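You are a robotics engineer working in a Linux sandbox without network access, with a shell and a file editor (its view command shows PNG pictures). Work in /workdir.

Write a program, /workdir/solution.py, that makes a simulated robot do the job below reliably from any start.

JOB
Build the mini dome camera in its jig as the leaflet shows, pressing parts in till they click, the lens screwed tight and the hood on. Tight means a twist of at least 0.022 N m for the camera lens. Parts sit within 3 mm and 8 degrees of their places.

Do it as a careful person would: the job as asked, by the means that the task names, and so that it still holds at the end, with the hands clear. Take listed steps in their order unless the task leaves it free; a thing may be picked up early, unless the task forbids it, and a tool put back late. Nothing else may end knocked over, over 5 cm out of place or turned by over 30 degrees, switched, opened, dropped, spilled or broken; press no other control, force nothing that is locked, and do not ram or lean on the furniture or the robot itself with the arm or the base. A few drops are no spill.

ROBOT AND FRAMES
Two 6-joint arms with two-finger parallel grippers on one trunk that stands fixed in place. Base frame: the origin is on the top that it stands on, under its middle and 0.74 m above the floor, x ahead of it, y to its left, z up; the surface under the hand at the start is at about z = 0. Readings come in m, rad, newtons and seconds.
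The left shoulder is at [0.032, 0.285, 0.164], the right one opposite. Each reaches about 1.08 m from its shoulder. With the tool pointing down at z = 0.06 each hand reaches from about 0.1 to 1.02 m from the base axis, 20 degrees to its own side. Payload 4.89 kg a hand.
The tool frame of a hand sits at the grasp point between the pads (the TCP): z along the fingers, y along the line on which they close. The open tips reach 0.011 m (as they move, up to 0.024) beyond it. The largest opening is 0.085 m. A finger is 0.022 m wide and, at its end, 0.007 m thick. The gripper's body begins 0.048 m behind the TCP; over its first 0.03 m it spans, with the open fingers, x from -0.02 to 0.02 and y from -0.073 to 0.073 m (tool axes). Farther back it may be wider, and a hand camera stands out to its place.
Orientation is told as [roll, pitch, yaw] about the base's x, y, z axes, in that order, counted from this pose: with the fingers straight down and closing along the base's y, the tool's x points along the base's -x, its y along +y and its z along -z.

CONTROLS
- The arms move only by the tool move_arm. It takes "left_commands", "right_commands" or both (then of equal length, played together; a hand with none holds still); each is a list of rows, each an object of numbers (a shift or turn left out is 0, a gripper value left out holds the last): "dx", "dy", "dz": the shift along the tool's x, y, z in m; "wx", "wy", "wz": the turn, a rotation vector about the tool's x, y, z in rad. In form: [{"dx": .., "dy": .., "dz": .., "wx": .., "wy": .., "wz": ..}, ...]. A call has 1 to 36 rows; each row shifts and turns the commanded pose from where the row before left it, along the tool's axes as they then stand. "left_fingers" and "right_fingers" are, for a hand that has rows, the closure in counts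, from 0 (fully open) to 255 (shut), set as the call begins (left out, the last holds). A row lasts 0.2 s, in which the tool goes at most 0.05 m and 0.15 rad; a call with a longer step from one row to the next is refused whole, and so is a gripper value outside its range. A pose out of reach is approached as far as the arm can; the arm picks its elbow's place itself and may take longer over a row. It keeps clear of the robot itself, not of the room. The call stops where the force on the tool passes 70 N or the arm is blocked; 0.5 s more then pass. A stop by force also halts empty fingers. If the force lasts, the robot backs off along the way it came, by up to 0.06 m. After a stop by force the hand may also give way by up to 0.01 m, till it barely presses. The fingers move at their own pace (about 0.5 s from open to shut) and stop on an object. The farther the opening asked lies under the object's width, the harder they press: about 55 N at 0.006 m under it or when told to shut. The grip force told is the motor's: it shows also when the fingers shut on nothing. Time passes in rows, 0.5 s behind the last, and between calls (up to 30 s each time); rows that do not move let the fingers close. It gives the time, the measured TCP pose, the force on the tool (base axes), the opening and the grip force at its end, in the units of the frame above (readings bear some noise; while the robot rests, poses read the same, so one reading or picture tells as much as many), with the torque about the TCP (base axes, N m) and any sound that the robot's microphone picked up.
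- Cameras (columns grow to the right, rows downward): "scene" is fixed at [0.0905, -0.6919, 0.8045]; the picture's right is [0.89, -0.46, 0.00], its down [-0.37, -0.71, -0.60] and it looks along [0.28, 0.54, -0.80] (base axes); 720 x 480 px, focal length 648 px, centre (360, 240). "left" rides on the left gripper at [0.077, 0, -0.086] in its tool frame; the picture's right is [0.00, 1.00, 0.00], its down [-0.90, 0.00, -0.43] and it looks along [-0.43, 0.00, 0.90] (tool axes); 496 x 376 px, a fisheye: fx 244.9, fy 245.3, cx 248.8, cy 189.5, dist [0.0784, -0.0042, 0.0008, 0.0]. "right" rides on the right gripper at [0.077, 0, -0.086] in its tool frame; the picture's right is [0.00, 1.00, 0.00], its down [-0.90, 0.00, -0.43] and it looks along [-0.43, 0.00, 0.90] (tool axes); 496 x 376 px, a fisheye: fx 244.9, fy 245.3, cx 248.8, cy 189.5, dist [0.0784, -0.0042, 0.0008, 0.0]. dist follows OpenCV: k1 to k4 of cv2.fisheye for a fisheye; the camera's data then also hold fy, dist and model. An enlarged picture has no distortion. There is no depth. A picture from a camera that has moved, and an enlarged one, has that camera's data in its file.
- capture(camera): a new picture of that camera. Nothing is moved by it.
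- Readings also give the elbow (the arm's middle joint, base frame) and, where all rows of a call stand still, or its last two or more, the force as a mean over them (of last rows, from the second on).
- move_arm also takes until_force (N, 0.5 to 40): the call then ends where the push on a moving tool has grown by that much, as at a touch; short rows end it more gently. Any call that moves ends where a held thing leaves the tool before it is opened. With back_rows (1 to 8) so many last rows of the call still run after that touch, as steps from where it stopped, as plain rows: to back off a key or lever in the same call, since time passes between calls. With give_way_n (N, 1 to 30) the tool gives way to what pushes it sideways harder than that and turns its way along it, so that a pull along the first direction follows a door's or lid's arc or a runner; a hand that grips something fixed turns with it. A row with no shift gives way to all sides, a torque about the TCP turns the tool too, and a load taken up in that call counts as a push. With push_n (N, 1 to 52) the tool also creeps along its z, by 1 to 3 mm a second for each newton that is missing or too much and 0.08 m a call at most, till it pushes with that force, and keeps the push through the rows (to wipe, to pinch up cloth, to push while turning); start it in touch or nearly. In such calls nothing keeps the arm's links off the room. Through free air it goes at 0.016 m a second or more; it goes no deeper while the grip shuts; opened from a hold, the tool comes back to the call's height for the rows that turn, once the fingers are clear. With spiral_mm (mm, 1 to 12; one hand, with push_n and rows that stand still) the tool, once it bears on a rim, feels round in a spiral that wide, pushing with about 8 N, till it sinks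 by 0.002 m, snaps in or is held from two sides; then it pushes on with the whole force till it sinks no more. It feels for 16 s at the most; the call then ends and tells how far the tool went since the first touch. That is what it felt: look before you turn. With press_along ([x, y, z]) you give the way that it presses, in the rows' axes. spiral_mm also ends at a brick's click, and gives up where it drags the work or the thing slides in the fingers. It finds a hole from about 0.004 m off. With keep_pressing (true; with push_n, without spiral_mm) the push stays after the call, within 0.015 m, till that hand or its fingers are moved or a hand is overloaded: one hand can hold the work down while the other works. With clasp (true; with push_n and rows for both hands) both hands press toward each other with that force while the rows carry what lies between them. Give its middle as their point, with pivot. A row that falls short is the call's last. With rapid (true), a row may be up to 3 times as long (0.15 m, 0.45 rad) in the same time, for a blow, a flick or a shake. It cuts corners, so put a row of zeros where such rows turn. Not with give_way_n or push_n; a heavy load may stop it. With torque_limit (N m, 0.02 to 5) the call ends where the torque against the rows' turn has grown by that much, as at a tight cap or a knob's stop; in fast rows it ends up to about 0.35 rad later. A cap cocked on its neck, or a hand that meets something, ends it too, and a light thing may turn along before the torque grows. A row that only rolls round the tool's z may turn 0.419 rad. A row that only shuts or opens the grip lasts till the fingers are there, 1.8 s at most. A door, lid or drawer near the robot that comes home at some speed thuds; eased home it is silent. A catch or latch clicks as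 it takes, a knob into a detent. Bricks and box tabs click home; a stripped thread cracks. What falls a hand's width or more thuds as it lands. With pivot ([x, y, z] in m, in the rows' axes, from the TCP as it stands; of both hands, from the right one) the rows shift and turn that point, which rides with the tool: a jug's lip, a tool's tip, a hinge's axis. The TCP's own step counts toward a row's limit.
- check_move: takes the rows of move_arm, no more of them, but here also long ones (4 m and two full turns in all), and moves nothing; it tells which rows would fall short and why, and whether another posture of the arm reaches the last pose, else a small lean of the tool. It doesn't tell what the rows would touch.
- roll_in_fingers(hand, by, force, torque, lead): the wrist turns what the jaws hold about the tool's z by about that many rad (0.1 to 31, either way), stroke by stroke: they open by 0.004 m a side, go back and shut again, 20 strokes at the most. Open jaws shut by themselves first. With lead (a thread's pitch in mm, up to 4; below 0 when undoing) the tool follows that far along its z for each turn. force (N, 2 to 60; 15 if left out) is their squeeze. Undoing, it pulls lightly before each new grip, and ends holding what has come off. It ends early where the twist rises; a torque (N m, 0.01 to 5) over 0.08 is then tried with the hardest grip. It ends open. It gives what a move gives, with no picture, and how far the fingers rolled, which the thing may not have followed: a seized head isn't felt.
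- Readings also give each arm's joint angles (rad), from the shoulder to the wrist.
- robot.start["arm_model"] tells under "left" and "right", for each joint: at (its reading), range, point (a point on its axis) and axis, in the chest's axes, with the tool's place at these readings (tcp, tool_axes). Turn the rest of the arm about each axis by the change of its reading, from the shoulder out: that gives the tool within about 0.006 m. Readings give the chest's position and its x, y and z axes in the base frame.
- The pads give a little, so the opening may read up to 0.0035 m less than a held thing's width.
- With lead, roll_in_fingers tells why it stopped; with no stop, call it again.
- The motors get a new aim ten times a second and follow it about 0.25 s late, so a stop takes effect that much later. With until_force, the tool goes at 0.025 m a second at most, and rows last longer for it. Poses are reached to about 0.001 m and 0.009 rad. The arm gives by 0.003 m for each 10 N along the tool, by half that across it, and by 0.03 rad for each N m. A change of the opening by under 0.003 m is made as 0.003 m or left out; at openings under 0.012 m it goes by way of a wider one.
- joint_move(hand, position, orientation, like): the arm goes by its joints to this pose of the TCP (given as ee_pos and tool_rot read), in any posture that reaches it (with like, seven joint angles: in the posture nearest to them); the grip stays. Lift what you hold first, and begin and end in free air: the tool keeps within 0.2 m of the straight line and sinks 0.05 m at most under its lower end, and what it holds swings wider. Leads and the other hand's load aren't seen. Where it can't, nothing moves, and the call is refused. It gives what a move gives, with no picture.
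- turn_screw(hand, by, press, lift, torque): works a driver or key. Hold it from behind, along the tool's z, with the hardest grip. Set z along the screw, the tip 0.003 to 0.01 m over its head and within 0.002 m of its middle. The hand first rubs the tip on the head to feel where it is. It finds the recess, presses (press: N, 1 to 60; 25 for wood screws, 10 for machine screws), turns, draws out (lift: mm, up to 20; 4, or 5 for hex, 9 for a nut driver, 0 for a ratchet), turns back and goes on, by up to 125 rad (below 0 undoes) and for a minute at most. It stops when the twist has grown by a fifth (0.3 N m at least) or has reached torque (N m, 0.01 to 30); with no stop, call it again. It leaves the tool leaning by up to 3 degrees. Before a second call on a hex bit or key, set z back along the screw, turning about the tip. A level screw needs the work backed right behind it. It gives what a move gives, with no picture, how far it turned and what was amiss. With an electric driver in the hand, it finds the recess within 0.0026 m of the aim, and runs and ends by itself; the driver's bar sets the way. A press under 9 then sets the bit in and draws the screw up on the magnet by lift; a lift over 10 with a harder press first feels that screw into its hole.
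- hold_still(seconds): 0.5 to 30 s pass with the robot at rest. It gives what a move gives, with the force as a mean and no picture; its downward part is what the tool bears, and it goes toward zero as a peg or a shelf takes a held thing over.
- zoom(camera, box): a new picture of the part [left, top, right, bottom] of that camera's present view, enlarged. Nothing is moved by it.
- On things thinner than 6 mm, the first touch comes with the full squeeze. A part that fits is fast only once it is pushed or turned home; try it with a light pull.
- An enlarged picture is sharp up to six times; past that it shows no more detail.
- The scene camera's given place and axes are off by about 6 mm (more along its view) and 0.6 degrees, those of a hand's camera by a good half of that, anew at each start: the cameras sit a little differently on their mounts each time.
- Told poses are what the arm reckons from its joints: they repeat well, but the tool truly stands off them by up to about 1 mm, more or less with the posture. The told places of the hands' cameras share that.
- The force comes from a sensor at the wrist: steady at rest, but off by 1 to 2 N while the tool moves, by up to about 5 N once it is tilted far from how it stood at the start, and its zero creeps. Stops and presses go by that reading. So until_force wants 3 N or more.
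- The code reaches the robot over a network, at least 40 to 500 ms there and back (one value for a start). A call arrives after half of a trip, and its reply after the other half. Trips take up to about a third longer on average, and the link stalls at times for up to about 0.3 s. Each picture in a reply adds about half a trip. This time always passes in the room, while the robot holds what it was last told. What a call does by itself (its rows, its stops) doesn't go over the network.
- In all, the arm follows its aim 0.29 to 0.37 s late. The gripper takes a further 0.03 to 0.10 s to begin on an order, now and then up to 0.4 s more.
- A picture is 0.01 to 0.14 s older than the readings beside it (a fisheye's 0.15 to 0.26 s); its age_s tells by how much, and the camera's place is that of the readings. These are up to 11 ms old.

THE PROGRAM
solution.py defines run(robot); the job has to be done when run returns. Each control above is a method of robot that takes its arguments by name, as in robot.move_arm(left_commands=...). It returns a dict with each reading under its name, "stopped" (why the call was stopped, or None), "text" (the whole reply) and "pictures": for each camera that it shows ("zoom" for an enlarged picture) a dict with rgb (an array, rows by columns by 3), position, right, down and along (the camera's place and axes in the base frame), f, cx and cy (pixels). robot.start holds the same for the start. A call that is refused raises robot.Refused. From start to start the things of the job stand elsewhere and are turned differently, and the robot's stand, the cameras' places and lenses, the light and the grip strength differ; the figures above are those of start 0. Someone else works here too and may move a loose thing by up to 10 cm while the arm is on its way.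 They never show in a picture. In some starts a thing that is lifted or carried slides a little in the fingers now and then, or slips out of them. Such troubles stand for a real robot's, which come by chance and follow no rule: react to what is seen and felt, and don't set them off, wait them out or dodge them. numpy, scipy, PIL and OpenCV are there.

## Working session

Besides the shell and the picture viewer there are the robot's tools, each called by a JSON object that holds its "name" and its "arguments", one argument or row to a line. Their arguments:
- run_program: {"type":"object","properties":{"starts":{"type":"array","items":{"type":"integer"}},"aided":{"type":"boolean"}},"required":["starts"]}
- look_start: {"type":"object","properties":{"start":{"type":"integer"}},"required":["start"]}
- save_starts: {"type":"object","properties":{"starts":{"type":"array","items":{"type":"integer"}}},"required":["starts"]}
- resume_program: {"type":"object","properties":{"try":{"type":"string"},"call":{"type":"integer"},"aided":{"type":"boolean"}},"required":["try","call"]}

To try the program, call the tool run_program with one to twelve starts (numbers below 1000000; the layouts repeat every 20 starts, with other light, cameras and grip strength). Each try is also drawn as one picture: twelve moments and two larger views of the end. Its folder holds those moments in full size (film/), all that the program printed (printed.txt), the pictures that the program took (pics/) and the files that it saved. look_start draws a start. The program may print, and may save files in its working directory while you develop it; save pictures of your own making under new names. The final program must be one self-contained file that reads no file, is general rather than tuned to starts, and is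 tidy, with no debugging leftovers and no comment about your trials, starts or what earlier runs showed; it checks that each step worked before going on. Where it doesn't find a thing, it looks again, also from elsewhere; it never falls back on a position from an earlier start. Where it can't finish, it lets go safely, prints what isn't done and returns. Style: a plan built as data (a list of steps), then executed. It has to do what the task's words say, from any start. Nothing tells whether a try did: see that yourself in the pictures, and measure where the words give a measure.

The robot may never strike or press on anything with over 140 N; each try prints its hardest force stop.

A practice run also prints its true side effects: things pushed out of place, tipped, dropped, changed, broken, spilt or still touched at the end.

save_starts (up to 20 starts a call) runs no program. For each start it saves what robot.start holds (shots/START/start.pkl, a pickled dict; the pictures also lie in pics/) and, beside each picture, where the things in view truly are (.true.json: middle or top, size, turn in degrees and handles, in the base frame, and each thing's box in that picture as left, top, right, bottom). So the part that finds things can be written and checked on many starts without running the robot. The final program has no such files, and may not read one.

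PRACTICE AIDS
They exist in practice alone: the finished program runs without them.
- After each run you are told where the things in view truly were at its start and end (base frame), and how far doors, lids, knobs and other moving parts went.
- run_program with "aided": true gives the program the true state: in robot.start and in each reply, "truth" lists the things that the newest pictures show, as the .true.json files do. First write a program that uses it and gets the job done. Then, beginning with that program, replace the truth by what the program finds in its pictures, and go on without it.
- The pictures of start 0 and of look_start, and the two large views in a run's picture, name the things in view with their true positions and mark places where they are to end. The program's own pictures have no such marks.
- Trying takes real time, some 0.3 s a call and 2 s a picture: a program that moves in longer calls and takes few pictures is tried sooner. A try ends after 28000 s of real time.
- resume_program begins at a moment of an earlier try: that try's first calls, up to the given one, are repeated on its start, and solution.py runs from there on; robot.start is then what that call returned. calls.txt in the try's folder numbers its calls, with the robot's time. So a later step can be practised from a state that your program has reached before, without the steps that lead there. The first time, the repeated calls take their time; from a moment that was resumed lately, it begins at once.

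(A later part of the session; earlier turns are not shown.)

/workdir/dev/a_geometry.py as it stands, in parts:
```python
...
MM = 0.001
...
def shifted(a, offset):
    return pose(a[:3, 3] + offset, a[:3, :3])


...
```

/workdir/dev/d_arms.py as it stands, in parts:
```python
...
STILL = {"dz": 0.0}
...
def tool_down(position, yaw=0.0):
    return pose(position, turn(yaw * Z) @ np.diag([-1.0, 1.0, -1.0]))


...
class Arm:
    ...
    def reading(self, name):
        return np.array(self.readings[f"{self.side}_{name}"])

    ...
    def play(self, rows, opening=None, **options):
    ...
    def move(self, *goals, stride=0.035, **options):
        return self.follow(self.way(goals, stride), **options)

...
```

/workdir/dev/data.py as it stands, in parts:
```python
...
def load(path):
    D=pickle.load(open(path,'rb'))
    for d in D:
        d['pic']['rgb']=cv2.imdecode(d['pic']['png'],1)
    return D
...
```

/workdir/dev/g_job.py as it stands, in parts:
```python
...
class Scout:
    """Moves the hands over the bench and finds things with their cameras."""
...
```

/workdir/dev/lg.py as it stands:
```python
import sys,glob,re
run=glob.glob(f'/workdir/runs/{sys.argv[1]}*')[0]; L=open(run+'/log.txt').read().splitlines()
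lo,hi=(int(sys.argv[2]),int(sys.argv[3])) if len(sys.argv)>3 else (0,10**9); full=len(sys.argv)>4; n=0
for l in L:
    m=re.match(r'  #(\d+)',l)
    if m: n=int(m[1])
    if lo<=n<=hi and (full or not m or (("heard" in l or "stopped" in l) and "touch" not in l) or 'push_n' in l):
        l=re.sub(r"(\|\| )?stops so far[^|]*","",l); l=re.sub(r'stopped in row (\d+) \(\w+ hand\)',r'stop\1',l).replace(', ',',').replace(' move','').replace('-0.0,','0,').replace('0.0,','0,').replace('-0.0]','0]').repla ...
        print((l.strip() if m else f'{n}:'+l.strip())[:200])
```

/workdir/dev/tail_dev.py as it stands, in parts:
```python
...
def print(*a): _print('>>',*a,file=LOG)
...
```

```bash
cd /workdir; python3 tab.py 2>/dev/null | awk '/^infrared|^power mod|^microph|^speaker|^camera lens|^image sensor/{p=1;print;next} /^[a-z]/{p=0} p{print}' | cut -c1-62 | sed 's/  */ /g' | paste -sd'|' | sed 's/|\([a-z]\)/\n\1/g' | cut -c1-1100
```

```text
camera lens| 0 [134 -85] 0.016 151.0 0 [0.008, 0.024] [0.017, 0.017, 0.0| 1 [133 -79] 0.016 81.0 0 [0.008, 0.024] [0.017, 0.017, 0.01| 2 [ 83 -90] 0.016 62.0 0 [0.008, 0.024] | 3 [ 97 -129] 0.016 37.0 0 [0.008, 0.024] | 4 [ 76 -100] 0.016 -48.0 0 [0.008, 0.024] | 5 [138 73] 0.016 93.0 0 [0.008, 0.024] | 6 [ 136 -137] 0.016 -136.0 0 [0.008, 0.024] | 7 [ 89 -136] 0.016 -45.0 0 [0.008, 0.024] | 8 [ 31 -87] 0.016 63.0 0 [0.008, 0.024] | 9 [ 86 -103] 0.016 -166.0 0 [0.008, 0.024] | 10 [ 90 -108] 0.016 -166.0 0 [0.008, 0.024] | 11 [ 142 -100] 0.016 49.0 0 [0.008, 0.024] | 12 [ 127 -135] 0.016 -63.0 0 [0.008, 0.024] | 13 [ 139 -150] 0.016 12.0 0 [0.008, 0.024] | 14 [ 144 -192] 0.016 26.0 0 [0.008, 0.024] | 15 [ 82 -97] 0.016 -159.0 0 [0.008, 0.024] | 16 [ 128 -127] 0.016 -179.0 0 [0.008, 0.024] | 17 [ 136 -191] 0.016 2.0 0 [0.008, 0.024] | 18 [28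 68] 0.016 110.0 0 [0.008, 0.024] | 19 [ 84 -121] 0.016 -172.0 0 [0.008, 0.024] 
image sensor| 0 [ 102 -119] 0.017 89.0 0 [0.008, 0.025] [0.017, 0.017, 0.| 1 [ 72 -122] 0.017 90.0 0 [0.008, 0.025] [0.017, 0.017, 0.| 2 [127 -74] 0.017 178.0 0 [0.008, 0.025] | 3 [139 -77] 0.017 -67.0 0 [0.008, 0.025] | 4 [ 93 -193] 0.017 -139.0 0 [0.008, 0.025] | 5 [ 135 -188] 0.017 -53.0 0 [0.008, 0.025] | 6 [101 -75] 0.017 -172.0 0 [0.008, 0.025] | 7 [ 49 -139] 0.017 -129.0 0 [0.008, 0.025] | 8 [ 96 -179] 0.017 -72.0 0 [0.008, 0.025] | 9 [ 45 -110] 0.017 -78.0 0 [0.008, 0.025] | 10 [ 141 -153] 0.017 -82.0 0 [0.008, 0.025] | 11 [ 60 -112] 0.017 -78.0 0 [0.008, 0.025] | 12 [ 120 -202] 0.017 64.0 0 [0.008, 0.025] | 13 [ 41 -143] 0.017 87.0 0 [0.008, 0.025] | 14 [128 -79] 0.017 15.0 0 [0.008, 0.025] | 15 [ 134 -175] 0.017 -5.0 0 [0.008, 0.025] | 16 [121 -95] 0.017 101.0 0 [0.008, 0.025] | 17 [ 101 -123] 0.017 165.0 0 [0.008, 0.025] | 18 [146 -85] 0.017 175.0 0 [0.008, 0.025] | 19 [ 119 -197] 0.017 60.0 0 [0.008, 0.025] 
infrared lamp ring| 0 [ 45 -180] 0.021 -90.0 0 [0.018, 0.024] [0.031, 0.031, 0| 1 [ 45 -180] 0.021 -90.0 0 [0.018, 0.024] [0.031, 0.031, 0| 2 [ 45 -180] 0.021 -90.0 0 [0.018, 0.024] | 3 [ 45 -180] 0.021 -90.0 0 [0.018, 0.024] | 4 [ 45 -180] 0.021 -90.0 0 [0.018, 0.024] | 5 [ 45 -180] 0.021 -90.0 0 [0.018, 0.024] | 6 [ 45 -180] 0.021 -90.0 0 [0.018, 0.024] | 7 [ 45 -180] 0.021 -90.0 0 [0.018, 0.024] | 8 [ 45 -180] 0.021 -90.0 0 [0.018, 0.024] | 9 [ 45 -180] 0.021 -90.0 0 [0.018, 0.024] | 10 [ 45 -180] 0.021 -90.0 0 [0.018, 0.024] | 11 [ 45 -180] 0.021 -90.0 0 [0.018, 0.024] | 12 [ 45 -180] 0.021 -90.0 0 [0.018, 0.024] | 13 [ 45 -180] 0.021 -90.0 0 [0.018, 0.024] | 14 [ 45 -180] 0.021 -90.0 0 [0.018, 0.024] | 15 [ 45 -180] 0.021 -90.0 0 [0.018, 0.024] | 16 [ 45 -180] 0.021 -90.0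 0 [0.018, 0.024] | 17 [ 45 -180] 0.021 -90.0 0 [0.018, 0.024] | 18 [ 45 -180] 0.021 -90.0 0 [0.018, 0.024] | 19 [ 45 -180] 0.021 -90.0 0 [0.018, 0.024] 
microphone| 0 [-73 334] 0.012 84.0 90 [0.008, 0.016] [0.008, 0.008, 0.0| 1 [-10 197] 0.012 -137.0 90 [0.008, 0.016] [0.008, 0.008, 0| 2 [-59 261] 0.012 -29.0 90 [0.007, 0.017] | 3 [-43 131] 0.012 73.0 90 [0.007, 0.017] | 4 [-80 127] 0.012 -20.0 90 [0.008, 0.016] | 5 [-42 313] 0.012 -172.0 90 [0.008, 0.016] | 6 [ 29 373] 0.004 103.0 90 [-0.002, 0.01] | 7 [-55 274] 0.012 -144.0 90 [0.007, 0.017] | 8 [-83 330] 0.012 122.0 90 [0.007, 0.017] | 9 [-32 136] 0.012 -177.0 90 [0.008, 0.016] | 10 [ 84 367] 0.004 86.0 90 [-0.002, 0.01] | 11 [148 303] 0.012 103.0 90 [0.007, 0.017] | 12 [-27 -70] 0.012 -150.0 90 [0.008, 0.016] | 13 [-28 -87] 0.012 151.0 90 [0.008, 0.016] | 14 [-44 149] 0.012 -103.0 90 [0.007, 0.017] | 15 [142 304] 0.012 134.0 90 [0.007, 0.017] | 16 [-46 266] 0.012 159.0 90 [0.007, 0.017] | 17 [-30 291] 0.012 12.0 90 [0.008, 0.016] | 18 [-18 314] 0.012 108.0 90 [0.007, 0.017] | 19 [-27 288] 0.012 -104.0 90 [0.008, 0.016] 
power module| 0 [-19 147] 0.011 -129.0 90 [0.008, 0.014] [0.006, 0.02, 0.| 1 [158 259] 0.009 3.0 180 [0.0, 0.017] [0.006, 0.02, 0.017]| 2 [ 32 374] 0.003 -11.0 90 [0.0, 0.006] | 3 [-52 97] 0.011 106.0 90 [0.008, 0.014] | 4 [-6 74] 0.011 -32.0 90 [0.008, 0.014] | 5 [165 329] 0.003 -166.0 90 [0.0, 0.006] | 6 [-78 301] 0.011 32.0 90 [0.008, 0.014] | 7 [-89 193] 0.011 -168.0 90 [0.008, 0.014] | 8 [-71 145] 0.011 39.0 90 [0.008, 0.014] | 9 [138 250] 0.011 137.0 90 [0.008, 0.014] | 10 [ -5 267] 0.011 -128.0 90 [0.008, 0.014] | 11 [141 250] 0.011 -139.0 90 [0.008, 0.014] | 12 [ -53 -152] 0.011 98.0 90 [0.008, 0.014] | 13 [-31 161] 0.011 -129.0 90 [0.008, 0.014] | 14 [-24 250] 0.011 -164.0 90 [0.008, 0.014]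 | 15 [-60 212] 0.011 116.0 90 [0.008, 0.014] | 16 [ 18 367] 0.008 90.0 97 [0.0, 0.016] | 17 [ -32 -171] 0.011 9.0 90 [0.008, 0.014] | 18 [-87 173] 0.011 -76.0 90 [0.008, 0.014] | 19 [140 263] 0.011 149.0 90 [0.008, 0.014] 
speaker| 0 [141 272] 0.015 -68.0 0 [0.008, 0.021] [0.012, 0.012, 0.0| 1 [ -10 -156] 0.015 162.0 0 [0.008, 0.021] [0.012, 0.012, 0| 2 [165 288] 0.007 123.0 0 [0.0, 0.013] | 3 [-55 225] 0.015 -121.0 0 [0.008, 0.021] | 4 [-35 286] 0.015 -158.0 0 [0.008, 0.021] | 5 [-64 146] 0.015 6.0 0 [0.008, 0.021] | 6 [-82 221] 0.015 64.0 0 [0.008, 0.021] | 7 [-73 150] 0.015 -161.0 0 [0.008, 0.021] | 8 [-24 77] 0.015 9.0 0 [0.008, 0.021] | 9 [-52 343] 0.015 125.0 0 [0.008, 0.021] | 10 [-70 207] 0.015 -15.0 0 [0.008, 0.021] | 11 [ 1 99] 0.015 -117.0 0 [0.008, 0.021] | 12 [-63 168] 0.015 -135.0 0 [0.008, 0.021] | 13 [-92 86] 0.015 9.0 0 [0.008, 0.021] | 14 [137 317] 0.015 -10.0 0 [0.008, 0.021] | 15 [-94 308] 0.015 156.0 0 [0.008, 0.021] | 16 [-44 322] 0.015 -70.0 0 [0.008, 0.021] | 17 [-28 87] 0.015 -170.0 0 [0.008, 0.021] | 18 [-56 145] 0.015 28.0 0 [0.008, 0.021] | 19 [ -3 355] 0.015 -55.0 0 [0.008, 0.021] 
```

```bash
cd /workdir; python3 dev/lg.py 026_start203 487 560 f | cut -c1-170 | head -90
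```

```text
#487 look right
487:fit lamp ring ([313.7,-219.4,11.6],[0,0.01,1.0]) 0.81 truth ([314.0,-219.0,11.0],-45.0,0)
487:TAKE lamp ring right w32 c0.8 tilt0
#488 1153s r 17 fingers=135 p[314.1,-219.6,118.5] F[0.4,-0.2,0.4] Tz0.04 w39.9 g0
#489 look right
489:take match lamp ring [0.3,0,0] [0,0,0.1] 0.83
#490 1159s r 21 until_force=8 p[313.8,-220.1,45.9] F[1.0,0,0.3] Tz0.03 w39.9 g0
#491 1160s r 3 until_force=6 p[313.8,-220.1,45.9] F[0.5,0.1,0.2] Tz0.03 w39.9 g0
#492 1162s r 3 until_force=6 p[313.6,-218.6,44.8] F[0.5,-0.1,0.2] Tz0.04 w39.9 g0
#493 1164s r 3 until_force=6 p[314.5,-219.2,45.9] F[0.6,-0.1,0.2] Tz0.03 w40.5 g0
#494 1165s r 3 until_force=6 p[313.7,-219.7,45.6] F[0.6,-0.2,-0.3] Tz0.03 w40.5 g0
#495 1167s r 3 until_force=6 p[313.7,-219.6,45.6] F[0.8,-0.2,-0.5] Tz0.03 w40.5 g0
#496 1169s r 6 until_force=6 p[314.2,-219.2,32.8] F[0.6,-0.1,0.6] Tz0.04 w39.9 g0
#497 1171s r 3 fingers=180 p[314.2,-219.3,32.8] F[0.5,-0.2,0.7] Tz0.03 w30.8 g29
#498 1173s r 7  p[314.1,-219.4,72.5] F[1.0,0.1,-0.6] Tz0.02 w30.8 g30
#499 1176s r 9  p[245.8,-119.2,112.2] F[0.3,0,0.3] Tz0.04 w30.8 g30
#500 look right
500:check_hold refine lamp ring [0,0.2,0.2] [0,0.1,0] 0.71
500:check_hold match lamp ring [0,0.2,0.3] [0.1,0.1,0.1] 0.71
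#501 look right
501:check_base refine circuit board [-0.5,0,0] [0,0,0.3] 0.31
#502 1179s r 3  p[245.6,-119.3,110] F[0.5,-0.3,0.2] Tz0.04 w30.8 g29
#503 1180s r 3 until_force=4 p[244.6,-119.1,106.7] F[0.7,-0.1,0.4] Tz0.04 w30.8 g29
#504 1182s r 3 until_force=6 p[244.5,-119.1,106.7] F[0.7,-0.3,0.6] Tz0.04 w30.8 g29
#505 1184s r 3 until_force=6 p[245.2,-119.9,106.4] F[0.7,-0.2,0] Tz0.04 w30.8 g30
#506 1186s r 3 until_force=6 p[245.7,-119.5,106.3] F[0.9,0.1,0.5] Tz0.03 w30.8 g29
#507 1187s r 3 until_force=6 p[244.8,-118.6,106.5] F[0.9,-0.3,0.3] Tz0.04 w30.8 g29
#508 1189s r 3 until_force=6 p[244.9,-119.9,107.1] F[0.7,-0.3,-0.1] Tz0.04 w30.8 g30
#509 1190s r 3 until_force=6 p[244.9,-120,107.1] F[0.8,-0.1,-0.1] Tz0.03 w30.8 g29
#510 1192s r 3 until_force=6 p[245.4,-119.0,107.0] F[0.6,0,-0.1] Tz0.03 w30.8 g29
#511 1194s r 3 until_force=6 p[245.0,-119.8,106.1] F[0.7,-0.1,0.4] Tz0.03 w30.8 g30
#512 1196s r 6 until_force=4 p[244.3,-119.1,93.9] F[1.2,0.3,1.1] Tz0.05 w30.8 g29 | stop6: touch
#513 1198s r 8 push_n=8 p[244.4,-119.0,93.8] F[-0.3,-0.5,6.5] Tz0.04 w30.8 g30
#514 1200s r 3 fingers=135 p[244.4,-119.0,93.9] F[1.0,-0.1,0.3] Tz0.05 w39.9 g0
#515 1202s r 4  p[243.8,-119.5,155.2] F[0.9,-0.2,0] Tz0.03 w39.9 g0
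515:INSPECT lamp ring
#516 1206s r 9 fingers=0 p[224.4,-99.1,182.9] F[0.4,-0.6,-0.1] Tz0.02 w84.8 g0
#517 look right
#518 1210s r 12 fingers=0 p[264.9,-139.1,184.0] F[0.7,0.3,0.4] Tz0.06 w84.8 g0
#519 look right
519:inspect refine lamp ring [-0.7,0.2,0.3] [-0.1,0.2,0] 0.78
519:inspect match lamp ring [-0.7,0.2,0.3] [-0.2,0.4,0] 0.78
519:TRUE lamp ring ([245.0,-119.0,72.0],-30,0) base ([252.0,-119.0,24.0],-91.0,0)
519:>> The lamp ring is in.
519:CHECKPOINT lens 519
519:INSERT lens
519:IDENTIFY lens
#520 1214s r 12 fingers=0 p[382.6,-228.1,127.0] F[0.1,-0.8,0.1] Tz0.04 w84.8 g0
#521 look right
#522 1218s r 12 fingers=0 p[421.6,-268.6,126.1] F[1.1,-0.1,0.7] Tz0.08 w84.8 g0
#523 look right
523:fit lens ([401.7,-248.7,15.4],[0,0,1.0]) 0.77 truth ([402.0,-249.0,16.0],37.0,0)
523:TAKE lens right w17 c0.0 tilt0
#524 1225s r 20 fingers=180 p[401.8,-248.8,125.7] F[0.6,-0.5,0.4] Tz0.03 w24.8 g0
#525 look right
525:take match lens [0.2,0,0] [0,0,0] 0.76
#526 1230s r 21 until_force=8 p[402.2,-248.6,51.0] F[0.9,0.1,0.3] Tz0.05 w24.8 g0
#527 1232s r 3 until_force=6 p[402.2,-248.4,52.0] F[0.7,-0.3,0] Tz0.04 w24.8 g0
#528 1234s r 3 until_force=6 p[401.6,-249.5,51.8] F[1.0,-0.2,0.2] Tz0.04 w24.8 g0
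#529 1235s r 3 until_force=6 p[402.3,-248.6,53.0] F[0.7,-0.3,0.2] Tz0.03 w24.8 g0
#530 1237s r 3 until_force=6 p[402.4,-248.5,51.8] F[0.8,-0.3,0.3] Tz0.04 w24.8 g0
#531 1239s r 3 until_force=6 p[401.5,-249.2,52.9] F[1.2,-0.2,0.2] Tz0.03 w24.8 g0
#532 1240s r 3 until_force=6 p[401.6,-248.3,52.0] F[0.8,-0.6,0.1] Tz0.03 w24.8 g0
#533 1242s r 3 until_force=6 p[402.0,-248.8,52.0] F[0.7,-0.6,0.3] Tz0.04 w24.8 g0
#534 1244s r 5 until_force=6 p[402.2,-248.8,40.2] F[0.7,-0.2,0.6] Tz0.05 w24.8 g0
#535 1246s r 3 fingers=225 p[402.2,-248.8,40.3] F[0.6,-0.4,0.9] Tz0.05 w16.8 g29
#536 1248s r 8  p[401.9,-248.7,81.0] F[0.9,0.2,0] Tz0.02 w16.8 g30
#537 1252s r 11  p[245.2,-118.2,118.9] F[0.8,-0.3,0.2] Tz0.05 w16.8 g30
#538 look right
538:check_hold refine lens [0.3,-0.1,0.2] [0,0.2,0] 0.71
538:check_hold match lens [0.3,-0.1,0.3] [0.1,0.7,0] 0.72
#539 look right
539:check_base refine circuit board [0,-0.1,0] [0,0,0] 0.29
#540 1255s r 3  p[245.6,-119.0,116.8] F[0.9,0.1,0.1] Tz0.05 w16.8 g29
#541 1256s r 3 until_force=4 p[244.8,-119.7,114.7] F[0.7,-0.2,0.1] Tz0.04 w16.8 g30
#542 1258s r 3 until_force=6 p[245.4,-119.3,113.5] F[0.5,-0.5,0] Tz0.05 w16.8 g29
#543 1260s r 3 until_force=6 p[245.5,-119.4,113.5] F[0.9,-0.7,0] Tz0.04 w16.8 g30
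#544 1261s r 3 until_force=6 p[245.7,-119.5,114.8] F[0.9,-0.5,0] Tz0.04 w16.8 g30
#545 1263s r 3 until_force=6 p[245.7,-119.5,114.8] F[0.5,-0.5,0] Tz0.05 w16.8 g29
#546 1265s r 3 until_force=6 p[245.1,-118.9,113.7] F[1.2,-0.5,0.1] Tz0.05 w16.8 g29
#547 1266s r 3 until_force=6 p[245.1,-118.9,113.7] F[0.9,-0.4,0] Tz0.06 w16.8 g30
#548 1268s r 3 until_force=6 p[245.3,-118.9,114.4] F[0.6,-0.7,-0.1] Tz0.04 w16.8 g29
#549 1270s r 3 until_force=6 p[245.3,-118.9,114.4] F[0.8,-0.8,0] Tz0.04 w16.8 g30
#550 1272s r 4 until_force=4 p[245.1,-119.9,109.3] F[0.4,0.9,0.1] Tz0.06 w16.8 g30
#551 1273s r 3 fingers=180 p[245.1,-119.9,109.3] F[1.0,-0.4,0.2] Tz0.06 w25.7 g0
#552 1275s r 4  p[244.8,-120.2,173.1] F[1.0,-0.5,-0.4] Tz0.03 w25.7 g0
552:SCREW lens
552:INSPECT lens
#553 1279s r 9 fingers=0 p[224.1,-98.3,194.2] F[0.7,-1.0,-0.5] Tz0.04 w85.2 g0
#554 look right
```

```bash
cd /workdir/dev; cat build.py; cat > exp.py <<'EOF'
def run(robot):
    import pickle
    s=Scout(robot); a=s.arms[1]; out=[]
    goal=tool_down([0.25,-0.12,0.16])
    a.move(goal); cmd=[goal.copy()]
    def go(tag,steps,still=0,**o):
        rows=[]
        for d in steps:
            l=cmd[0][:3,:3].T@np.array(d)*MM; rows.append(dict(dx=l[0],dy=l[1],dz=l[2])); cmd[0]=shifted(cmd[0],np.array(d)*MM)
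        r=a.play(rows+[STILL]*still,**o); out.append((tag,cmd[0].copy(),a.tool,a.reading('joint angles')))
    for k in range(3): go('wait',[],3)
    for ax in (X,Y):
        for k in range(20): go('fwd',[0.15*ax])
        for k in range(20): go('back',[-0.15*ax])
    rng=np.random.default_rng(0)
    for k in range(10):
        d=rng.normal(size=3)*3
        go('jump',[d],2)
        v=np.array([1,1,1.]); amp=[2,-1.6,1.3,-1,0.75,-0.5,0.3,-0.15,0]
        go('dither',[v*x for x in np.diff([0]+amp)],2)
        go('up',[5*Z],0); go('down',[-2.5*Z]*2,2)
        go('up',[5*Z],0); go('down2',[-2.5*Z]*2,2)
    pickle.dump((out,a.zero,a.points,a.axes,a.rest),open('dead.pkl','wb'))
EOF
python3 build.py exp.py
```

```text
import sys,glob
src=''.join(open(f).read() for f in sorted(glob.glob('/workdir/dev/[a-z]_*.py')))
for t in sys.argv[1:]: src+='\n\n'+open('/workdir/dev/'+t).read()
open('/workdir/solution.py','w').write(src); compile(src,'s','exec'); print(len(src.splitlines()),'lines')
1725 lines
```

{"name": "run_program", "arguments": {
  "starts": [0]
}}

```text
start 0: the program ran to its end; ended at 208 s after 144 calls; force stops 0; side effects: none; picture: runs/027_start0/film.png
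truly, at the start (base frame, m): sealing ring middle [0.37, 0.165, 0.018], turned -90.0 degrees; infrared lamp ring middle [0.35, -0.3, 0.021], turned -90.0 degrees; dome liner middle [0.207, -0.402, 0.022], turned -11.0 degrees; round circuit board middle [0.37, 0.03, 0.025], turned -70.0 degrees; power module middle [0.286, 0.027, 0.011], turned -129.0 degrees; speaker middle [0.446, 0.152, 0.015], turned -68.0 degrees; microphone middle [0.232, 0.214, 0.012], turned 84.0 degrees; pan ring middle [0.276, -0.233, 0.024], turned 28.0 degrees; camera eyeball middle [0.331, -0.401, 0.022], turned -95.0 degrees; image sensor middle [0.407, -0.239, 0.017], turned 89.0 degrees; camera lens middle [0.439, -0.205, 0.016], turned 151.0 degrees; mini dome hood middle [0.39, -0.12, 0.047], turned -90.0 degrees; dome leaflet middle [0.574, -0.107, 0.133], turned -89.0 degrees; dome kit board middle [0.305, -0.12, 0.011], turned -90.0 degrees; mini dome base middle [0.252, -0.12, 0.024], turned -90.0 degrees
truly, at the end (base frame, m): sealing ring middle [0.37, 0.165, 0.018], turned -90.0 degrees; infrared lamp ring middle [0.35, -0.3, 0.021], turned -90.0 degrees; dome liner middle [0.207, -0.402, 0.022], turned -11.0 degrees; round circuit board middle [0.37, 0.03, 0.025], turned -70.0 degrees; power module middle [0.286, 0.027, 0.011], turned -129.0 degrees; speaker middle [0.446, 0.152, 0.015], turned -68.0 degrees; microphone middle [0.232, 0.214, 0.012], turned 84.0 degrees; pan ring middle [0.276, -0.233, 0.024], turned 28.0 degrees; camera eyeball middle [0.331, -0.401, 0.022], turned -95.0 degrees; image sensor middle [0.407, -0.239, 0.017], turned 89.0 degrees; camera lens middle [0.439, -0.205, 0.016], turned 151.0 degrees; mini dome hood middle [0.39, -0.12,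 0.047], turned -90.0 degrees; mini dome base middle [0.252, -0.12, 0.024], turned -90.0 degrees; dome kit board middle [0.305, -0.12, 0.011], turned -90.0 degrees; dome leaflet middle [0.574, -0.107, 0.133], turned -89.0 degrees
```

```bash
cd /workdir/dev; export OMP_NUM_THREADS=1 OPENBLAS_NUM_THREADS=1; cat > /tmp/t2.py <<'EOF'
import pickle,numpy as np
out,zero,P,A,rest=pickle.load(open('/workdir/runs/027_start0/dead.pkl','rb'))
j0=out[0][3]
for k,(tag,c,t,j) in enumerate(out):
    if k<43 or k>=83: print(tag[:5],np.round((c-out[0][1])[:3,3]*1000,2).tolist(),'err',np.round((t-c)[:3,3]*1000,1).tolist(),np.round((j-j0)[[0,1,3,4,5,6]]*1000).astype(int).tolist())
EOF
python3 /tmp/t2.py | sed 's/, /,/g' | paste - - | cut -c1-170
```

```text
wait [0.0,0.0,0.0] err [0.3,0.0,0.3] [0,0,0,0,0,0]	wait [0.0,0.0,0.0] err [0.3,0.0,0.3] [0,0,0,0,0,0]
wait [0.0,0.0,0.0] err [0.3,0.0,0.3] [0,0,0,0,0,0]	fwd [0.15,0.0,0.0] err [0.2,0.0,0.3] [0,0,0,0,0,0]
fwd [0.3,0.0,0.0] err [0.0,0.0,0.3] [0,0,0,0,0,0]	fwd [0.45,0.0,0.0] err [-0.1,0.0,0.3] [0,0,0,0,0,0]
fwd [0.6,0.0,0.0] err [-0.3,0.0,0.3] [0,0,0,0,0,0]	fwd [0.75,0.0,0.0] err [-0.4,0.0,0.3] [0,0,0,0,0,0]
fwd [0.9,0.0,0.0] err [-0.6,0.0,0.3] [0,0,0,0,0,0]	fwd [1.05,0.0,0.0] err [-0.2,-0.4,0.3] [-2,2,0,0,0,-2]
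fwd [1.2,0.0,0.0] err [-0.6,-0.4,0.3] [-2,2,0,0,0,-2]	fwd [1.35,0.0,0.0] err [-0.7,-0.4,0.3] [-2,2,0,0,0,-2]
fwd [1.5,0.0,0.0] err [-0.9,-0.4,0.3] [-2,2,0,0,0,-2]	fwd [1.65,0.0,0.0] err [-0.9,-0.4,0.3] [-2,2,0,0,0,-2]
fwd [1.8,0.0,0.0] err [-1.1,-0.4,0.3] [-2,2,0,0,0,-2]	fwd [1.95,0.0,0.0] err [-1.3,-0.4,0.3] [-2,2,0,0,0,-2]
fwd [2.1,0.0,0.0] err [-1.4,-0.4,0.3] [-2,2,0,0,0,-2]	fwd [2.25,0.0,0.0] err [-1.5,-0.4,0.3] [-2,2,0,0,0,-2]
fwd [2.4,0.0,0.0] err [-0.2,0.0,0.2] [-4,3,-2,0,0,-4]	fwd [2.55,0.0,0.0] err [-0.6,-0.1,0.2] [-2,3,-2,0,0,-2]
fwd [2.7,0.0,0.0] err [-0.8,-0.1,0.2] [-2,3,-2,0,0,-2]	fwd [2.85,0.0,0.0] err [-0.9,-0.1,0.2] [-2,3,-2,0,0,-2]
fwd [3.0,0.0,0.0] err [-1.1,-0.1,0.2] [-2,3,-2,0,0,-2]	back [2.85,0.0,0.0] err [-0.9,-0.1,0.2] [-2,3,-2,0,0,-2]
back [2.7,0.0,0.0] err [-0.8,-0.1,0.2] [-2,3,-2,0,0,-2]	back [2.55,0.0,0.0] err [-0.6,-0.1,0.2] [-2,3,-2,0,0,-2]
back [2.4,0.0,0.0] err [-0.5,-0.1,0.2] [-2,3,-2,0,0,-2]	back [2.25,0.0,0.0] err [-0.3,-0.1,0.2] [-2,3,-2,0,0,-2]
back [2.1,0.0,0.0] err [-0.2,-0.1,0.2] [-2,3,-2,0,0,-2]	back [1.95,0.0,0.0] err [-0.0,-0.1,0.2] [-2,3,-2,0,0,-2]
back [1.8,0.0,0.0] err [0.1,-0.1,0.2] [-2,3,-2,0,0,-2]	back [1.65,0.0,0.0] err [0.3,-0.1,0.2] [-2,3,-2,0,0,-2]
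back [1.5,0.0,0.0] err [0.4,-0.1,0.2] [-2,3,-2,0,0,-2]	back [1.35,0.0,0.0] err [-0.5,-0.4,0.0] [-2,0,0,0,0,-2]
back [1.2,0.0,0.0] err [-0.3,-0.4,-0.1] [-2,2,0,0,0,-2]	back [1.05,0.0,0.0] err [-0.1,-0.4,0.0] [-2,2,0,0,0,-2]
back [0.9,0.0,0.0] err [0.0,-0.4,0.0] [-2,2,0,0,0,-2]	back [0.75,0.0,0.0] err [0.2,-0.4,0.0] [-2,2,0,0,0,-2]
back [0.6,0.0,0.0] err [0.3,-0.4,0.0] [-2,2,0,0,0,-2]	back [0.45,0.0,0.0] err [0.5,-0.4,0.0] [-2,2,0,0,0,-2]
back [0.3,0.0,0.0] err [0.6,-0.4,0.0] [-2,2,0,0,0,-2]	back [0.15,0.0,0.0] err [-0.1,0.0,-0.1] [2,0,0,0,0,2]
back [-0.0,0.0,0.0] err [0.0,0.0,-0.1] [2,0,0,0,0,2]	jump [0.38,-0.4,1.92] err [0.7,-0.4,-0.2] [-2,-2,-2,-5,0,-2]
dithe [0.38,-0.4,1.92] err [0.5,-0.2,-0.1] [-2,-2,-2,-7,0,-2]	up [0.38,-0.4,6.92] err [0.6,-0.4,0.1] [-2,-9,-13,-23,0,-2]
down [0.38,-0.4,1.92] err [0.4,-0.2,0.1] [-2,-2,-4,-7,0,-2]	up [0.38,-0.4,6.92] err [0.6,-0.1,0.2] [-2,-9,-13,-23,0,-2]
down2 [0.38,-0.4,1.92] err [0.4,-0.4,0.1] [-2,-2,-4,-7,0,-2]	jump [0.69,-2.0,3.01] err [0.4,0.0,-0.2] [-7,-7,-4,-10,0,-7]
dithe [0.69,-2.0,3.01] err [-0.1,-0.1,-0.1] [-5,-7,-2,-10,0,-5]	up [0.69,-2.0,8.01] err [-0.2,-0.3,0.2] [-5,-14,-13,-28,0,-5]
down [0.69,-2.0,3.01] err [0.2,-0.1,0.4] [-5,-7,-4,-12,0,-5]	up [0.69,-2.0,8.01] err [0.2,-0.1,-0.5] [-5,-14,-13,-26,0,-5]
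down2 [0.69,-2.0,3.01] err [0.1,-0.1,-0.3] [-5,-7,-2,-10,0,-5]	jump [4.6,0.84,0.89] err [-0.1,-0.3,-0.2] [-5,9,-7,2,0,-5]
dithe [4.6,0.84,0.89] err [0.1,-0.2,-0.3] [-5,10,-7,2,0,-5]	up [4.6,0.84,5.89] err [0.2,0.2,-0.1] [-5,3,-18,-14,0,-5]
down [4.6,0.84,0.89] err [-0.0,0.1,-0.3] [-5,9,-7,0,0,-5]	up [4.6,0.84,5.89] err [0.3,-0.1,0.2] [-5,2,-18,-16,0,-5]
down2 [4.6,0.84,0.89] err [0.2,0.2,0.2] [-5,9,-7,0,0,-5]	jump [0.81,-1.03,1.02] err [0.4,0.1,-0.0] [-4,-2,0,-3,0,-4]
dithe [0.81,-1.03,1.02] err [-0.0,-0.1,-0.2] [-4,-2,0,-3,0,-4]	up [0.81,-1.03,6.02] err [0.1,-0.3,-0.1] [-4,-9,-9,-19,0,-4]
down [0.81,-1.03,1.02] err [-0.1,-0.5,-0.0] [-4,-4,0,-3,0,-4]	up [0.81,-1.03,6.02] err [-0.0,-0.4,0.2] [-4,-11,-9,-21,0,-4]
down2 [0.81,-1.03,1.02] err [-0.1,-0.6,-0.1] [-4,-4,0,-5,0,-4]	jump [-6.17,-1.69,-2.72] err [0.2,-0.7,0.4] [5,-12,15,4,0,5]
dithe [-6.17,-1.69,-2.72] err [0.1,-0.3,0.0] [7,-11,15,4,0,7]	up [-6.17,-1.69,2.28] err [0.1,-0.2,0.1] [7,-18,7,-12,0,7]
down [-6.17,-1.69,-2.72] err [0.2,-0.2,0.2] [7,-11,15,4,0,7]	up [-6.17,-1.69,2.28] err [0.2,-0.3,0.1] [7,-19,7,-14,0,7]
down2 [-6.17,-1.69,-2.72] err [-0.0,-0.4,0.0] [7,-11,15,4,0,7]	jump [-8.36,-3.32,-3.67] err [0.7,0.0,0.1] [7,-16,22,4,0,7]
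dithe [-8.36,-3.32,-3.67] err [0.5,0.1,0.5] [7,-18,21,4,0,7]	up [-8.36,-3.32,1.33] err [0.2,0.1,-0.2] [7,-23,14,-10,0,7]
down [-8.36,-3.32,-3.67] err [0.3,0.1,-0.2] [7,-16,22,5,0,7]	up [-8.36,-3.32,1.33] err [0.1,0.3,-0.2] [7,-25,12,-12,0,7]
down2 [-8.36,-3.32,-3.67] err [0.3,-0.1,-0.2] [7,-16,22,5,0,7]	jump [-7.13,-0.19,-4.05] err [0.3,-0.4,0.1] [12,-7,17,9,0,12]
dithe [-7.13,-0.19,-4.05] err [0.3,-0.1,0.2] [12,-5,15,9,0,12]	up [-7.13,-0.19,0.95] err [0.2,-0.0,-0.0] [12,-12,7,-7,0,12]
down [-7.13,-0.19,-4.05] err [0.4,-0.0,0.4] [12,-7,15,9,0,12]	up [-7.13,-0.19,0.95] err [0.1,-0.2,0.2] [12,-14,7,-7,0,12]
down2 [-7.13,-0.19,-4.05] err [0.1,-0.1,0.3] [12,-5,17,9,0,12]	jump [-3.03,-2.19,-3.0] err [-0.2,-0.0,-0.0] [2,-7,14,7,0,2]
dithe [-3.03,-2.19,-3.0] err [0.2,-0.4,0.5] [0,-7,14,5,0,0]	up [-3.03,-2.19,2.0] err [-0.1,-0.6,-0.0] [0,-14,5,-10,0,0]
down [-3.03,-2.19,-3.0] err [0.2,-0.5,0.4] [0,-7,14,5,0,0]	up [-3.03,-2.19,2.0] err [-0.1,-0.5,0.2] [0,-16,5,-12,0,0]
down2 [-3.03,-2.19,-3.0] err [-0.1,-0.5,0.2] [0,-9,14,5,0,0]	jump [-0.32,-1.91,-5.23] err [-0.2,-0.8,0.3] [-5,0,15,14,0,-5]
dithe [-0.32,-1.91,-5.23] err [0.1,-0.3,0.3] [-4,2,14,14,0,-4]	up [-0.32,-1.91,-0.23] err [-0.2,-0.3,0.2] [-4,-5,5,-3,0,-4]
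down [-0.32,-1.91,-5.23] err [0.0,-0.2,0.7] [-4,2,14,14,0,-4]	up [-0.32,-1.91,-0.23] err [-0.2,-0.4,-0.3] [-4,-5,5,-2,0,-4]
down2 [-0.32,-1.91,-5.23] err [0.1,-0.2,0.0] [-4,2,14,16,0,-4]	jump [-3.08,-3.28,-4.57] err [0.1,-0.3,0.2] [-4,-7,19,11,0,-4]
dithe [-3.08,-3.28,-4.57] err [0.2,-0.0,0.5] [-2,-7,17,9,0,-2]	up [-3.08,-3.28,0.43] err [0.2,-0.5,0.6] [-4,-16,8,-9,0,-4]
down [-3.08,-3.28,-4.57] err [0.1,-0.3,0.3] [-4,-9,19,9,0,-4]	up [-3.08,-3.28,0.43] err [-0.1,-0.4,0.5] [-4,-16,8,-9,0,-4]
down2 [-3.08,-3.28,-4.57] err [0.2,-0.5,0.5] [-4,-9,19,9,0,-4]	
```

```bash
cd /workdir; python3 dev/lg.py 026_start203 556 1200 f | grep -v "until_force" | awk '/hold/{match($0,/Tz[-0-9.]+/); printf "%s ", substr($0,RSTART+2,RLENGTH-2); next} {print ""; print}' | grep -v '^$' | sed 's/the torque against[^|]*/TQ/; s/torque_limit=0.045//' | cut -c1-130 | sed -n '38,100p'
```

```text
#642 1492s r 1  p[245.2,-119.3,104.4] F[0.6,-0.4,0.5] Tz0.06 w24.8 g0
#652 1511s r 3 fingers=211 p[244.9,-120.1,104.2] F[0.4,-0.3,0.2] Tz0.04 w16.8 g17
#653 1519s r 34  push_n=6 p[244.6,-119.5,104.1] F[-2.5,1.6,6.1] Tz0.04 w16.8 g17
#654 1521s r 3 fingers=180 p[244.5,-119.4,104.1] F[0.4,-0.1,0.1] Tz0.04 w24.8 g0
#655 1522s r 1  p[244.9,-120.1,105.0] F[0.5,0.2,0.5] Tz0.05 w24.8 g0
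#662 1536s r 3 fingers=211 p[244.9,-119.5,104.0] F[0.8,-0.3,0.1] Tz0.04 w16.8 g18
#663 1544s r 34  push_n=6 p[244.9,-119.2,103.6] F[1.2,0.4,5.5] Tz0.04 w16.8 g17
#664 1546s r 3 fingers=180 p[245.0,-119.1,103.7] F[0.3,-0.4,0.4] Tz0.03 w24.8 g0
#665 1547s r 1  p[245.0,-119.1,104.6] F[0.3,-0.3,0.7] Tz0.04 w24.8 g0
#675 1566s r 3 fingers=211 p[245.1,-119.0,104.3] F[0.7,-0.4,0.9] Tz0.03 w16.8 g18
#676 1574s r 34  push_n=6 p[245.4,-118.9,104.1] F[-0.4,-1.0,6.0] Tz0.05 w16.8 g18
#677 1576s r 3 fingers=180 p[245.4,-119.0,104.1] F[0.1,-0.2,0.1] Tz0.04 w24.8 g0
#678 1577s r 1  p[244.6,-119.5,104.1] F[0.2,-0.3,0.5] Tz0.04 w24.8 g0
#680 1583s r 3 fingers=211 p[244.9,-119.5,104.7] F[0.5,-0.2,0.4] Tz0.04 w16.8 g18
#681 1590s r 34  push_n=6 p[244.9,-119.0,104.5] F[-0.6,-1.1,6.2] Tz0.04 w16.8 g17
#682 1593s r 3 fingers=180 p[244.9,-119.0,104.6] F[0.5,0.1,0.3] Tz0.04 w24.8 g0
#683 1594s r 1  p[244.8,-119.4,105.6] F[0.2,0.1,0.2] Tz0.04 w24.8 g0
#686 1601s r 3 fingers=211 p[245.1,-119.5,104.6] F[1.5,0,0.4] Tz0.05 w16.8 g18
#687 1609s r 34  push_n=6 p[245.0,-119.1,104.3] F[-0.8,-1.4,6.1] Tz0.06 w16.8 g18
#688 1611s r 3 fingers=180 p[245.0,-119.1,104.3] F[0.5,0.1,0.3] Tz0.05 w24.8 g0
#689 1612s r 1  p[245.0,-119.1,104.3] F[0.5,0.1,0.5] Tz0.05 w24.8 g0
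#699 1631s r 3 fingers=211 p[244.8,-120.2,104.0] F[1.4,0.4,0.5] Tz0.05 w16.8 g17
#700 1640s r 34  push_n=6 p[244.6,-119.6,103.5] F[0.1,0.2,1.0] Tz0.01 w16.8 g17 | stop32: the torque grew by the amount asked
0.01 0.02 0.02 0.02 0.03 0.02 0.04 0.04 
#709 1652s r 3 fingers=180 p[244.6,-119.6,103.5] F[0.5,0.2,0.1] Tz0.05 w24.8 g0
0.04 0.05 0.05 0.05 0.05 0.05 0.04 0.04 
#718 1664s r 1  p[244.4,-119.7,106.6] F[0.9,0,-0.1] Tz0.04 w24.8 g0
#721 1671s r 3 fingers=211 p[245.1,-119.3,104.0] F[1.2,0,0.4] Tz0.05 w16.8 g17
#722 1672s r 34  push_n=6 p[245.1,-119.7,103.8] F[1.2,0.1,0.2] Tz0.0 w16.8 g18 | stop3: the torque grew by the amount asked
0.01 0.01 0.02 0.03 0.03 0.03 0.04 0.03 
#731 1685s r 3 fingers=180 p[245.1,-119.7,103.8] F[0.1,-0.1,0.1] Tz0.05 w24.8 g0
0.04 0.05 0.04 0.04 0.03 0.04 0.04 0.05 
#740 1697s r 1  p[245.3,-119.6,106.6] F[0.3,0.3,0.2] Tz0.04 w24.8 g0
#750 1714s r 3 fingers=211 p[245.1,-119.1,104.6] F[0.7,0.1,0.6] Tz0.04 w16.8 g18
#751 1715s r 34  push_n=6 p[245.4,-119.1,104.4] F[1.1,0.2,0.5] Tz0.01 w16.8 g18 | stop3: the torque grew by the amount asked
0.01 0.02 0.02 0.03 0.04 0.04 0.04 0.05 
#760 1728s r 3 fingers=180 p[245.3,-119.1,104.4] F[0.6,-0.4,0.1] Tz0.05 w24.8 g0
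0.05 0.05 0.06 0.05 0.05 0.05 0.05 0.05 
#769 1740s r 1  p[245.1,-119.3,107.5] F[0.4,-0.4,0.1] Tz0.04 w24.8 g0
#774 1749s r 3 fingers=211 p[244.8,-119.2,104.3] F[0.9,-0.4,0.4] Tz0.04 w16.8 g18
#775 1751s r 34  push_n=6 p[244.9,-119.1,104.2] F[1.1,0,1.2] Tz0.01 w16.8 g17 | stop3: the torque grew by the amount asked
0.01 0.02 0.02 0.03 0.03 0.03 0.04 0.04 
#784 1763s r 3 fingers=180 p[244.9,-119.1,104.2] F[0.6,0,0.5] Tz0.05 w24.8 g0
0.06 0.05 0.05 0.05 0.04 0.05 0.05 0.05 
#793 1776s r 1  p[245.1,-119.2,107.0] F[0.6,-0.2,0.2] Tz0.05 w24.8 g0
#795 1779s r 3 fingers=211 p[245.0,-119.4,104.5] F[0.4,-0.5,0] Tz0.04 w16.8 g18
#796 1780s r 34  push_n=6 p[245.1,-119.3,104.5] F[0.8,0,0.9] Tz0.01 w16.8 g18 | stop3: the torque grew by the amount asked
0.02 0.03 0.02 0.03 0.03 0.04 0.03 0.04 
#805 1793s r 3 fingers=180 p[245.1,-119.3,104.4] F[0.5,0,0.3] Tz0.06 w24.8 g0
0.05 0.05 0.05 0.05 0.05 0.05 0.05 0.05 
#814 1805s r 1  p[244.8,-119.3,107.4] F[0.4,-0.3,0.4] Tz0.04 w24.8 g0
#820 1815s r 3 fingers=211 p[245.0,-119.6,104.8] F[1.1,-0.4,0.2] Tz0.04 w16.8 g18
#821 1817s r 34  push_n=6 p[245.1,-119.3,104.7] F[1.3,0,0.5] Tz0.01 w16.8 g18 | stop3: the torque grew by the amount asked
0.02 0.02 0.03 0.04 0.04 0.04 0.04 0.03 
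#830 1829s r 3 fingers=180 p[245.0,-119.4,104.7] F[0.7,-0.1,0.2] Tz0.05 w24.8 g0
0.06 0.06 0.05 0.05 0.05 0.05 0.06 0.05 
#839 1842s r 1  p[245.2,-119.2,107.6] F[0.5,-0.4,0.5] Tz0.04 w24.8 g0
#842 1847s r 3 fingers=211 p[245.0,-119.6,104.6] F[0,-0.3,3.1] Tz0.05 w16.8 g18
#843 1848s r 34  push_n=6 p[245.0,-119.5,104.7] F[0.1,-0.3,0.7] Tz0.01 w16.8 g18 | stop3: the torque grew by the amount asked
0.03 0.03 0.05 0.04 0.04 0.05 0.06 0.05 
#852 1861s r 3 fingers=180 p[245.0,-119.5,104.6] F[0.1,-0.5,0.3] Tz0.05 w24.8 g0
0.05 0.05 0.05 0.05 0.05 0.06 0.05 0.06 
#861 1873s r 1  p[244.9,-119.7,107.4] F[0.4,-0.4,0.3] Tz0.05 w24.8 g0
```

```bash
cd /workdir; for r in 205 203; do grep -n -B2 -A1 "force on the tool passed\|passed 70\|N limit\| 10[0-9] N\| 11[0-9] N" runs/026_start$r/log.txt | grep -v "stops so far: [0-9]*$" | sed 's/stops so far[^|]*//' | head -8 | cut -c1-330; done; python3 dev/lg.py 026_start205 437 640 f | grep "fingers=180" | cut -c1-200 | head
```

```text
727-  #543 1100s move r 3 until_force=6 p[356.2, -191.4, 45.6] F[0.4, -0.2, 0.3] Tz-0.03 w40.6 g0 
728-  #544 1102s move r 5 until_force=6 p[350.5, -190.5, 35.7] F[1.0, 0.1, 0.7] Tz-0.01 w40.2 g0 
729:  #545 1103s move r 3 fingers=180 p[351.9, -190.6, 38.1] F[2.2, -0.4, 6.1] Tz-0.01 w25.0 g6 || | stopped in row 1 (right hand): the force on the tool passed its limit at 70 N (the readings are from after the stop)
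730-  #546 1105s move r 3 fingers=135 p[351.0, -191.0, 39.2] F[0.6, 0.3, 0.3] Tz0.0 w40.2 g0 || 
--
745-  #554 1124s move r 21 until_force=8 p[343.1, -190.7, 45.9] F[-0.5, 0.5, 0.5] Tz0.01 w40.2 g0 || 
746-  #555 1126s move r 6 until_force=6 p[343.5, -190.8, 33.4] F[-0.1, 0.3, 0.7] Tz0.01 w40.2 g0 || 
747:  #556 1128s move r 3 fingers=180 p[343.3, -190.9, 37.8] F[-1.3, 0.6, 5.5] Tz0.02 w22.2 g0 || | stopped in row 3 (right hand): the force on the tool passed its limit at 104 N (the readings are from after the stop)
615-  #449 1060s move r 3 until_force=6 p[314.6, -219.8, 44.8] F[0.6, -0.5, -0.1] Tz0.03 w39.9 g0 
616-  #450 1063s move r 5 until_force=6 p[314.6, -219.7, 33.3] F[0.6, -0.5, 0.3] Tz0.04 w39.9 g0 
617:  #451 1064s move r 3 fingers=180 p[315.1, -219.8, 37.8] F[-0.5, -0.8, 6.6] Tz0.05 w22.8 g0 || | stopped in row 1 (right hand): the force on the tool passed its limit at 118 N (the readings are from after the stop)
618:  #452 1066s move r 3 fingers=135 p[313.5, -220.3, 37.8] F[0.4, -0.1, -0.1] Tz0.03 w39.9 g0 || 
619:  #453 1068s move r 4  p[313.6, -220.1, 102.2] F[0.8, -0.2, -0.3] Tz0.02 w39.9 g0 || 
620->> Setback: the fingers didn't get round the lamp ring.
--
622-INSERT lamp ring
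#447 897s r 3 fingers=180 p[400.7,-245.9,43.0] F[-1.2,-0.6,1.2] Tz0.07 w32.0 g35
#463 928s l 3 fingers=180 p[378.1,25.5,147.4] F[3.2,5.1,1.7] Tz-0.34 w25.4 g2
#482 971s r 3 fingers=180 p[347.8,-190.6,32.3] F[-0.3,-0.1,0] Tz0.01 w32.0 g35
#500 1012s r 3 fingers=180 p[346.0,-191.6,33.2] F[0.1,0.4,1.3] Tz0.03 w31.6 g34
#526 1062s r 3 fingers=180 p[341.0,-197.3,32.2] F[-0.5,0.8,0.5] Tz0.05 w31.6 g34
#545 1103s r 3 fingers=180 p[351.9,-190.6,38.1] F[2.2,-0.4,6.1] Tz-0.01 w25.0 g6 | stop1: the force on the tool passed its limit at 70 N (the readings are from after the stop)
#556 1128s r 3 fingers=180 p[343.3,-190.9,37.8] F[-1.3,0.6,5.5] Tz0.02 w22.2 g0 | stop3: the force on the tool passed its limit at 104 N (the readings are from after the stop)
#575 1164s r 3 fingers=180 p[342.5,-190.9,32.5] F[-0.6,1.1,-0.4] Tz0.02 w32.0 g34
#601 1216s r 3 fingers=180 p[345.8,-192.4,32.1] F[0.3,0,-0.1] Tz0.03 w32.0 g34
#623 1261s r 3 fingers=180 p[349.4,-191.2,36.2] F[0.5,-0.2,4.0] Tz-0.05 w31.2 g25
```

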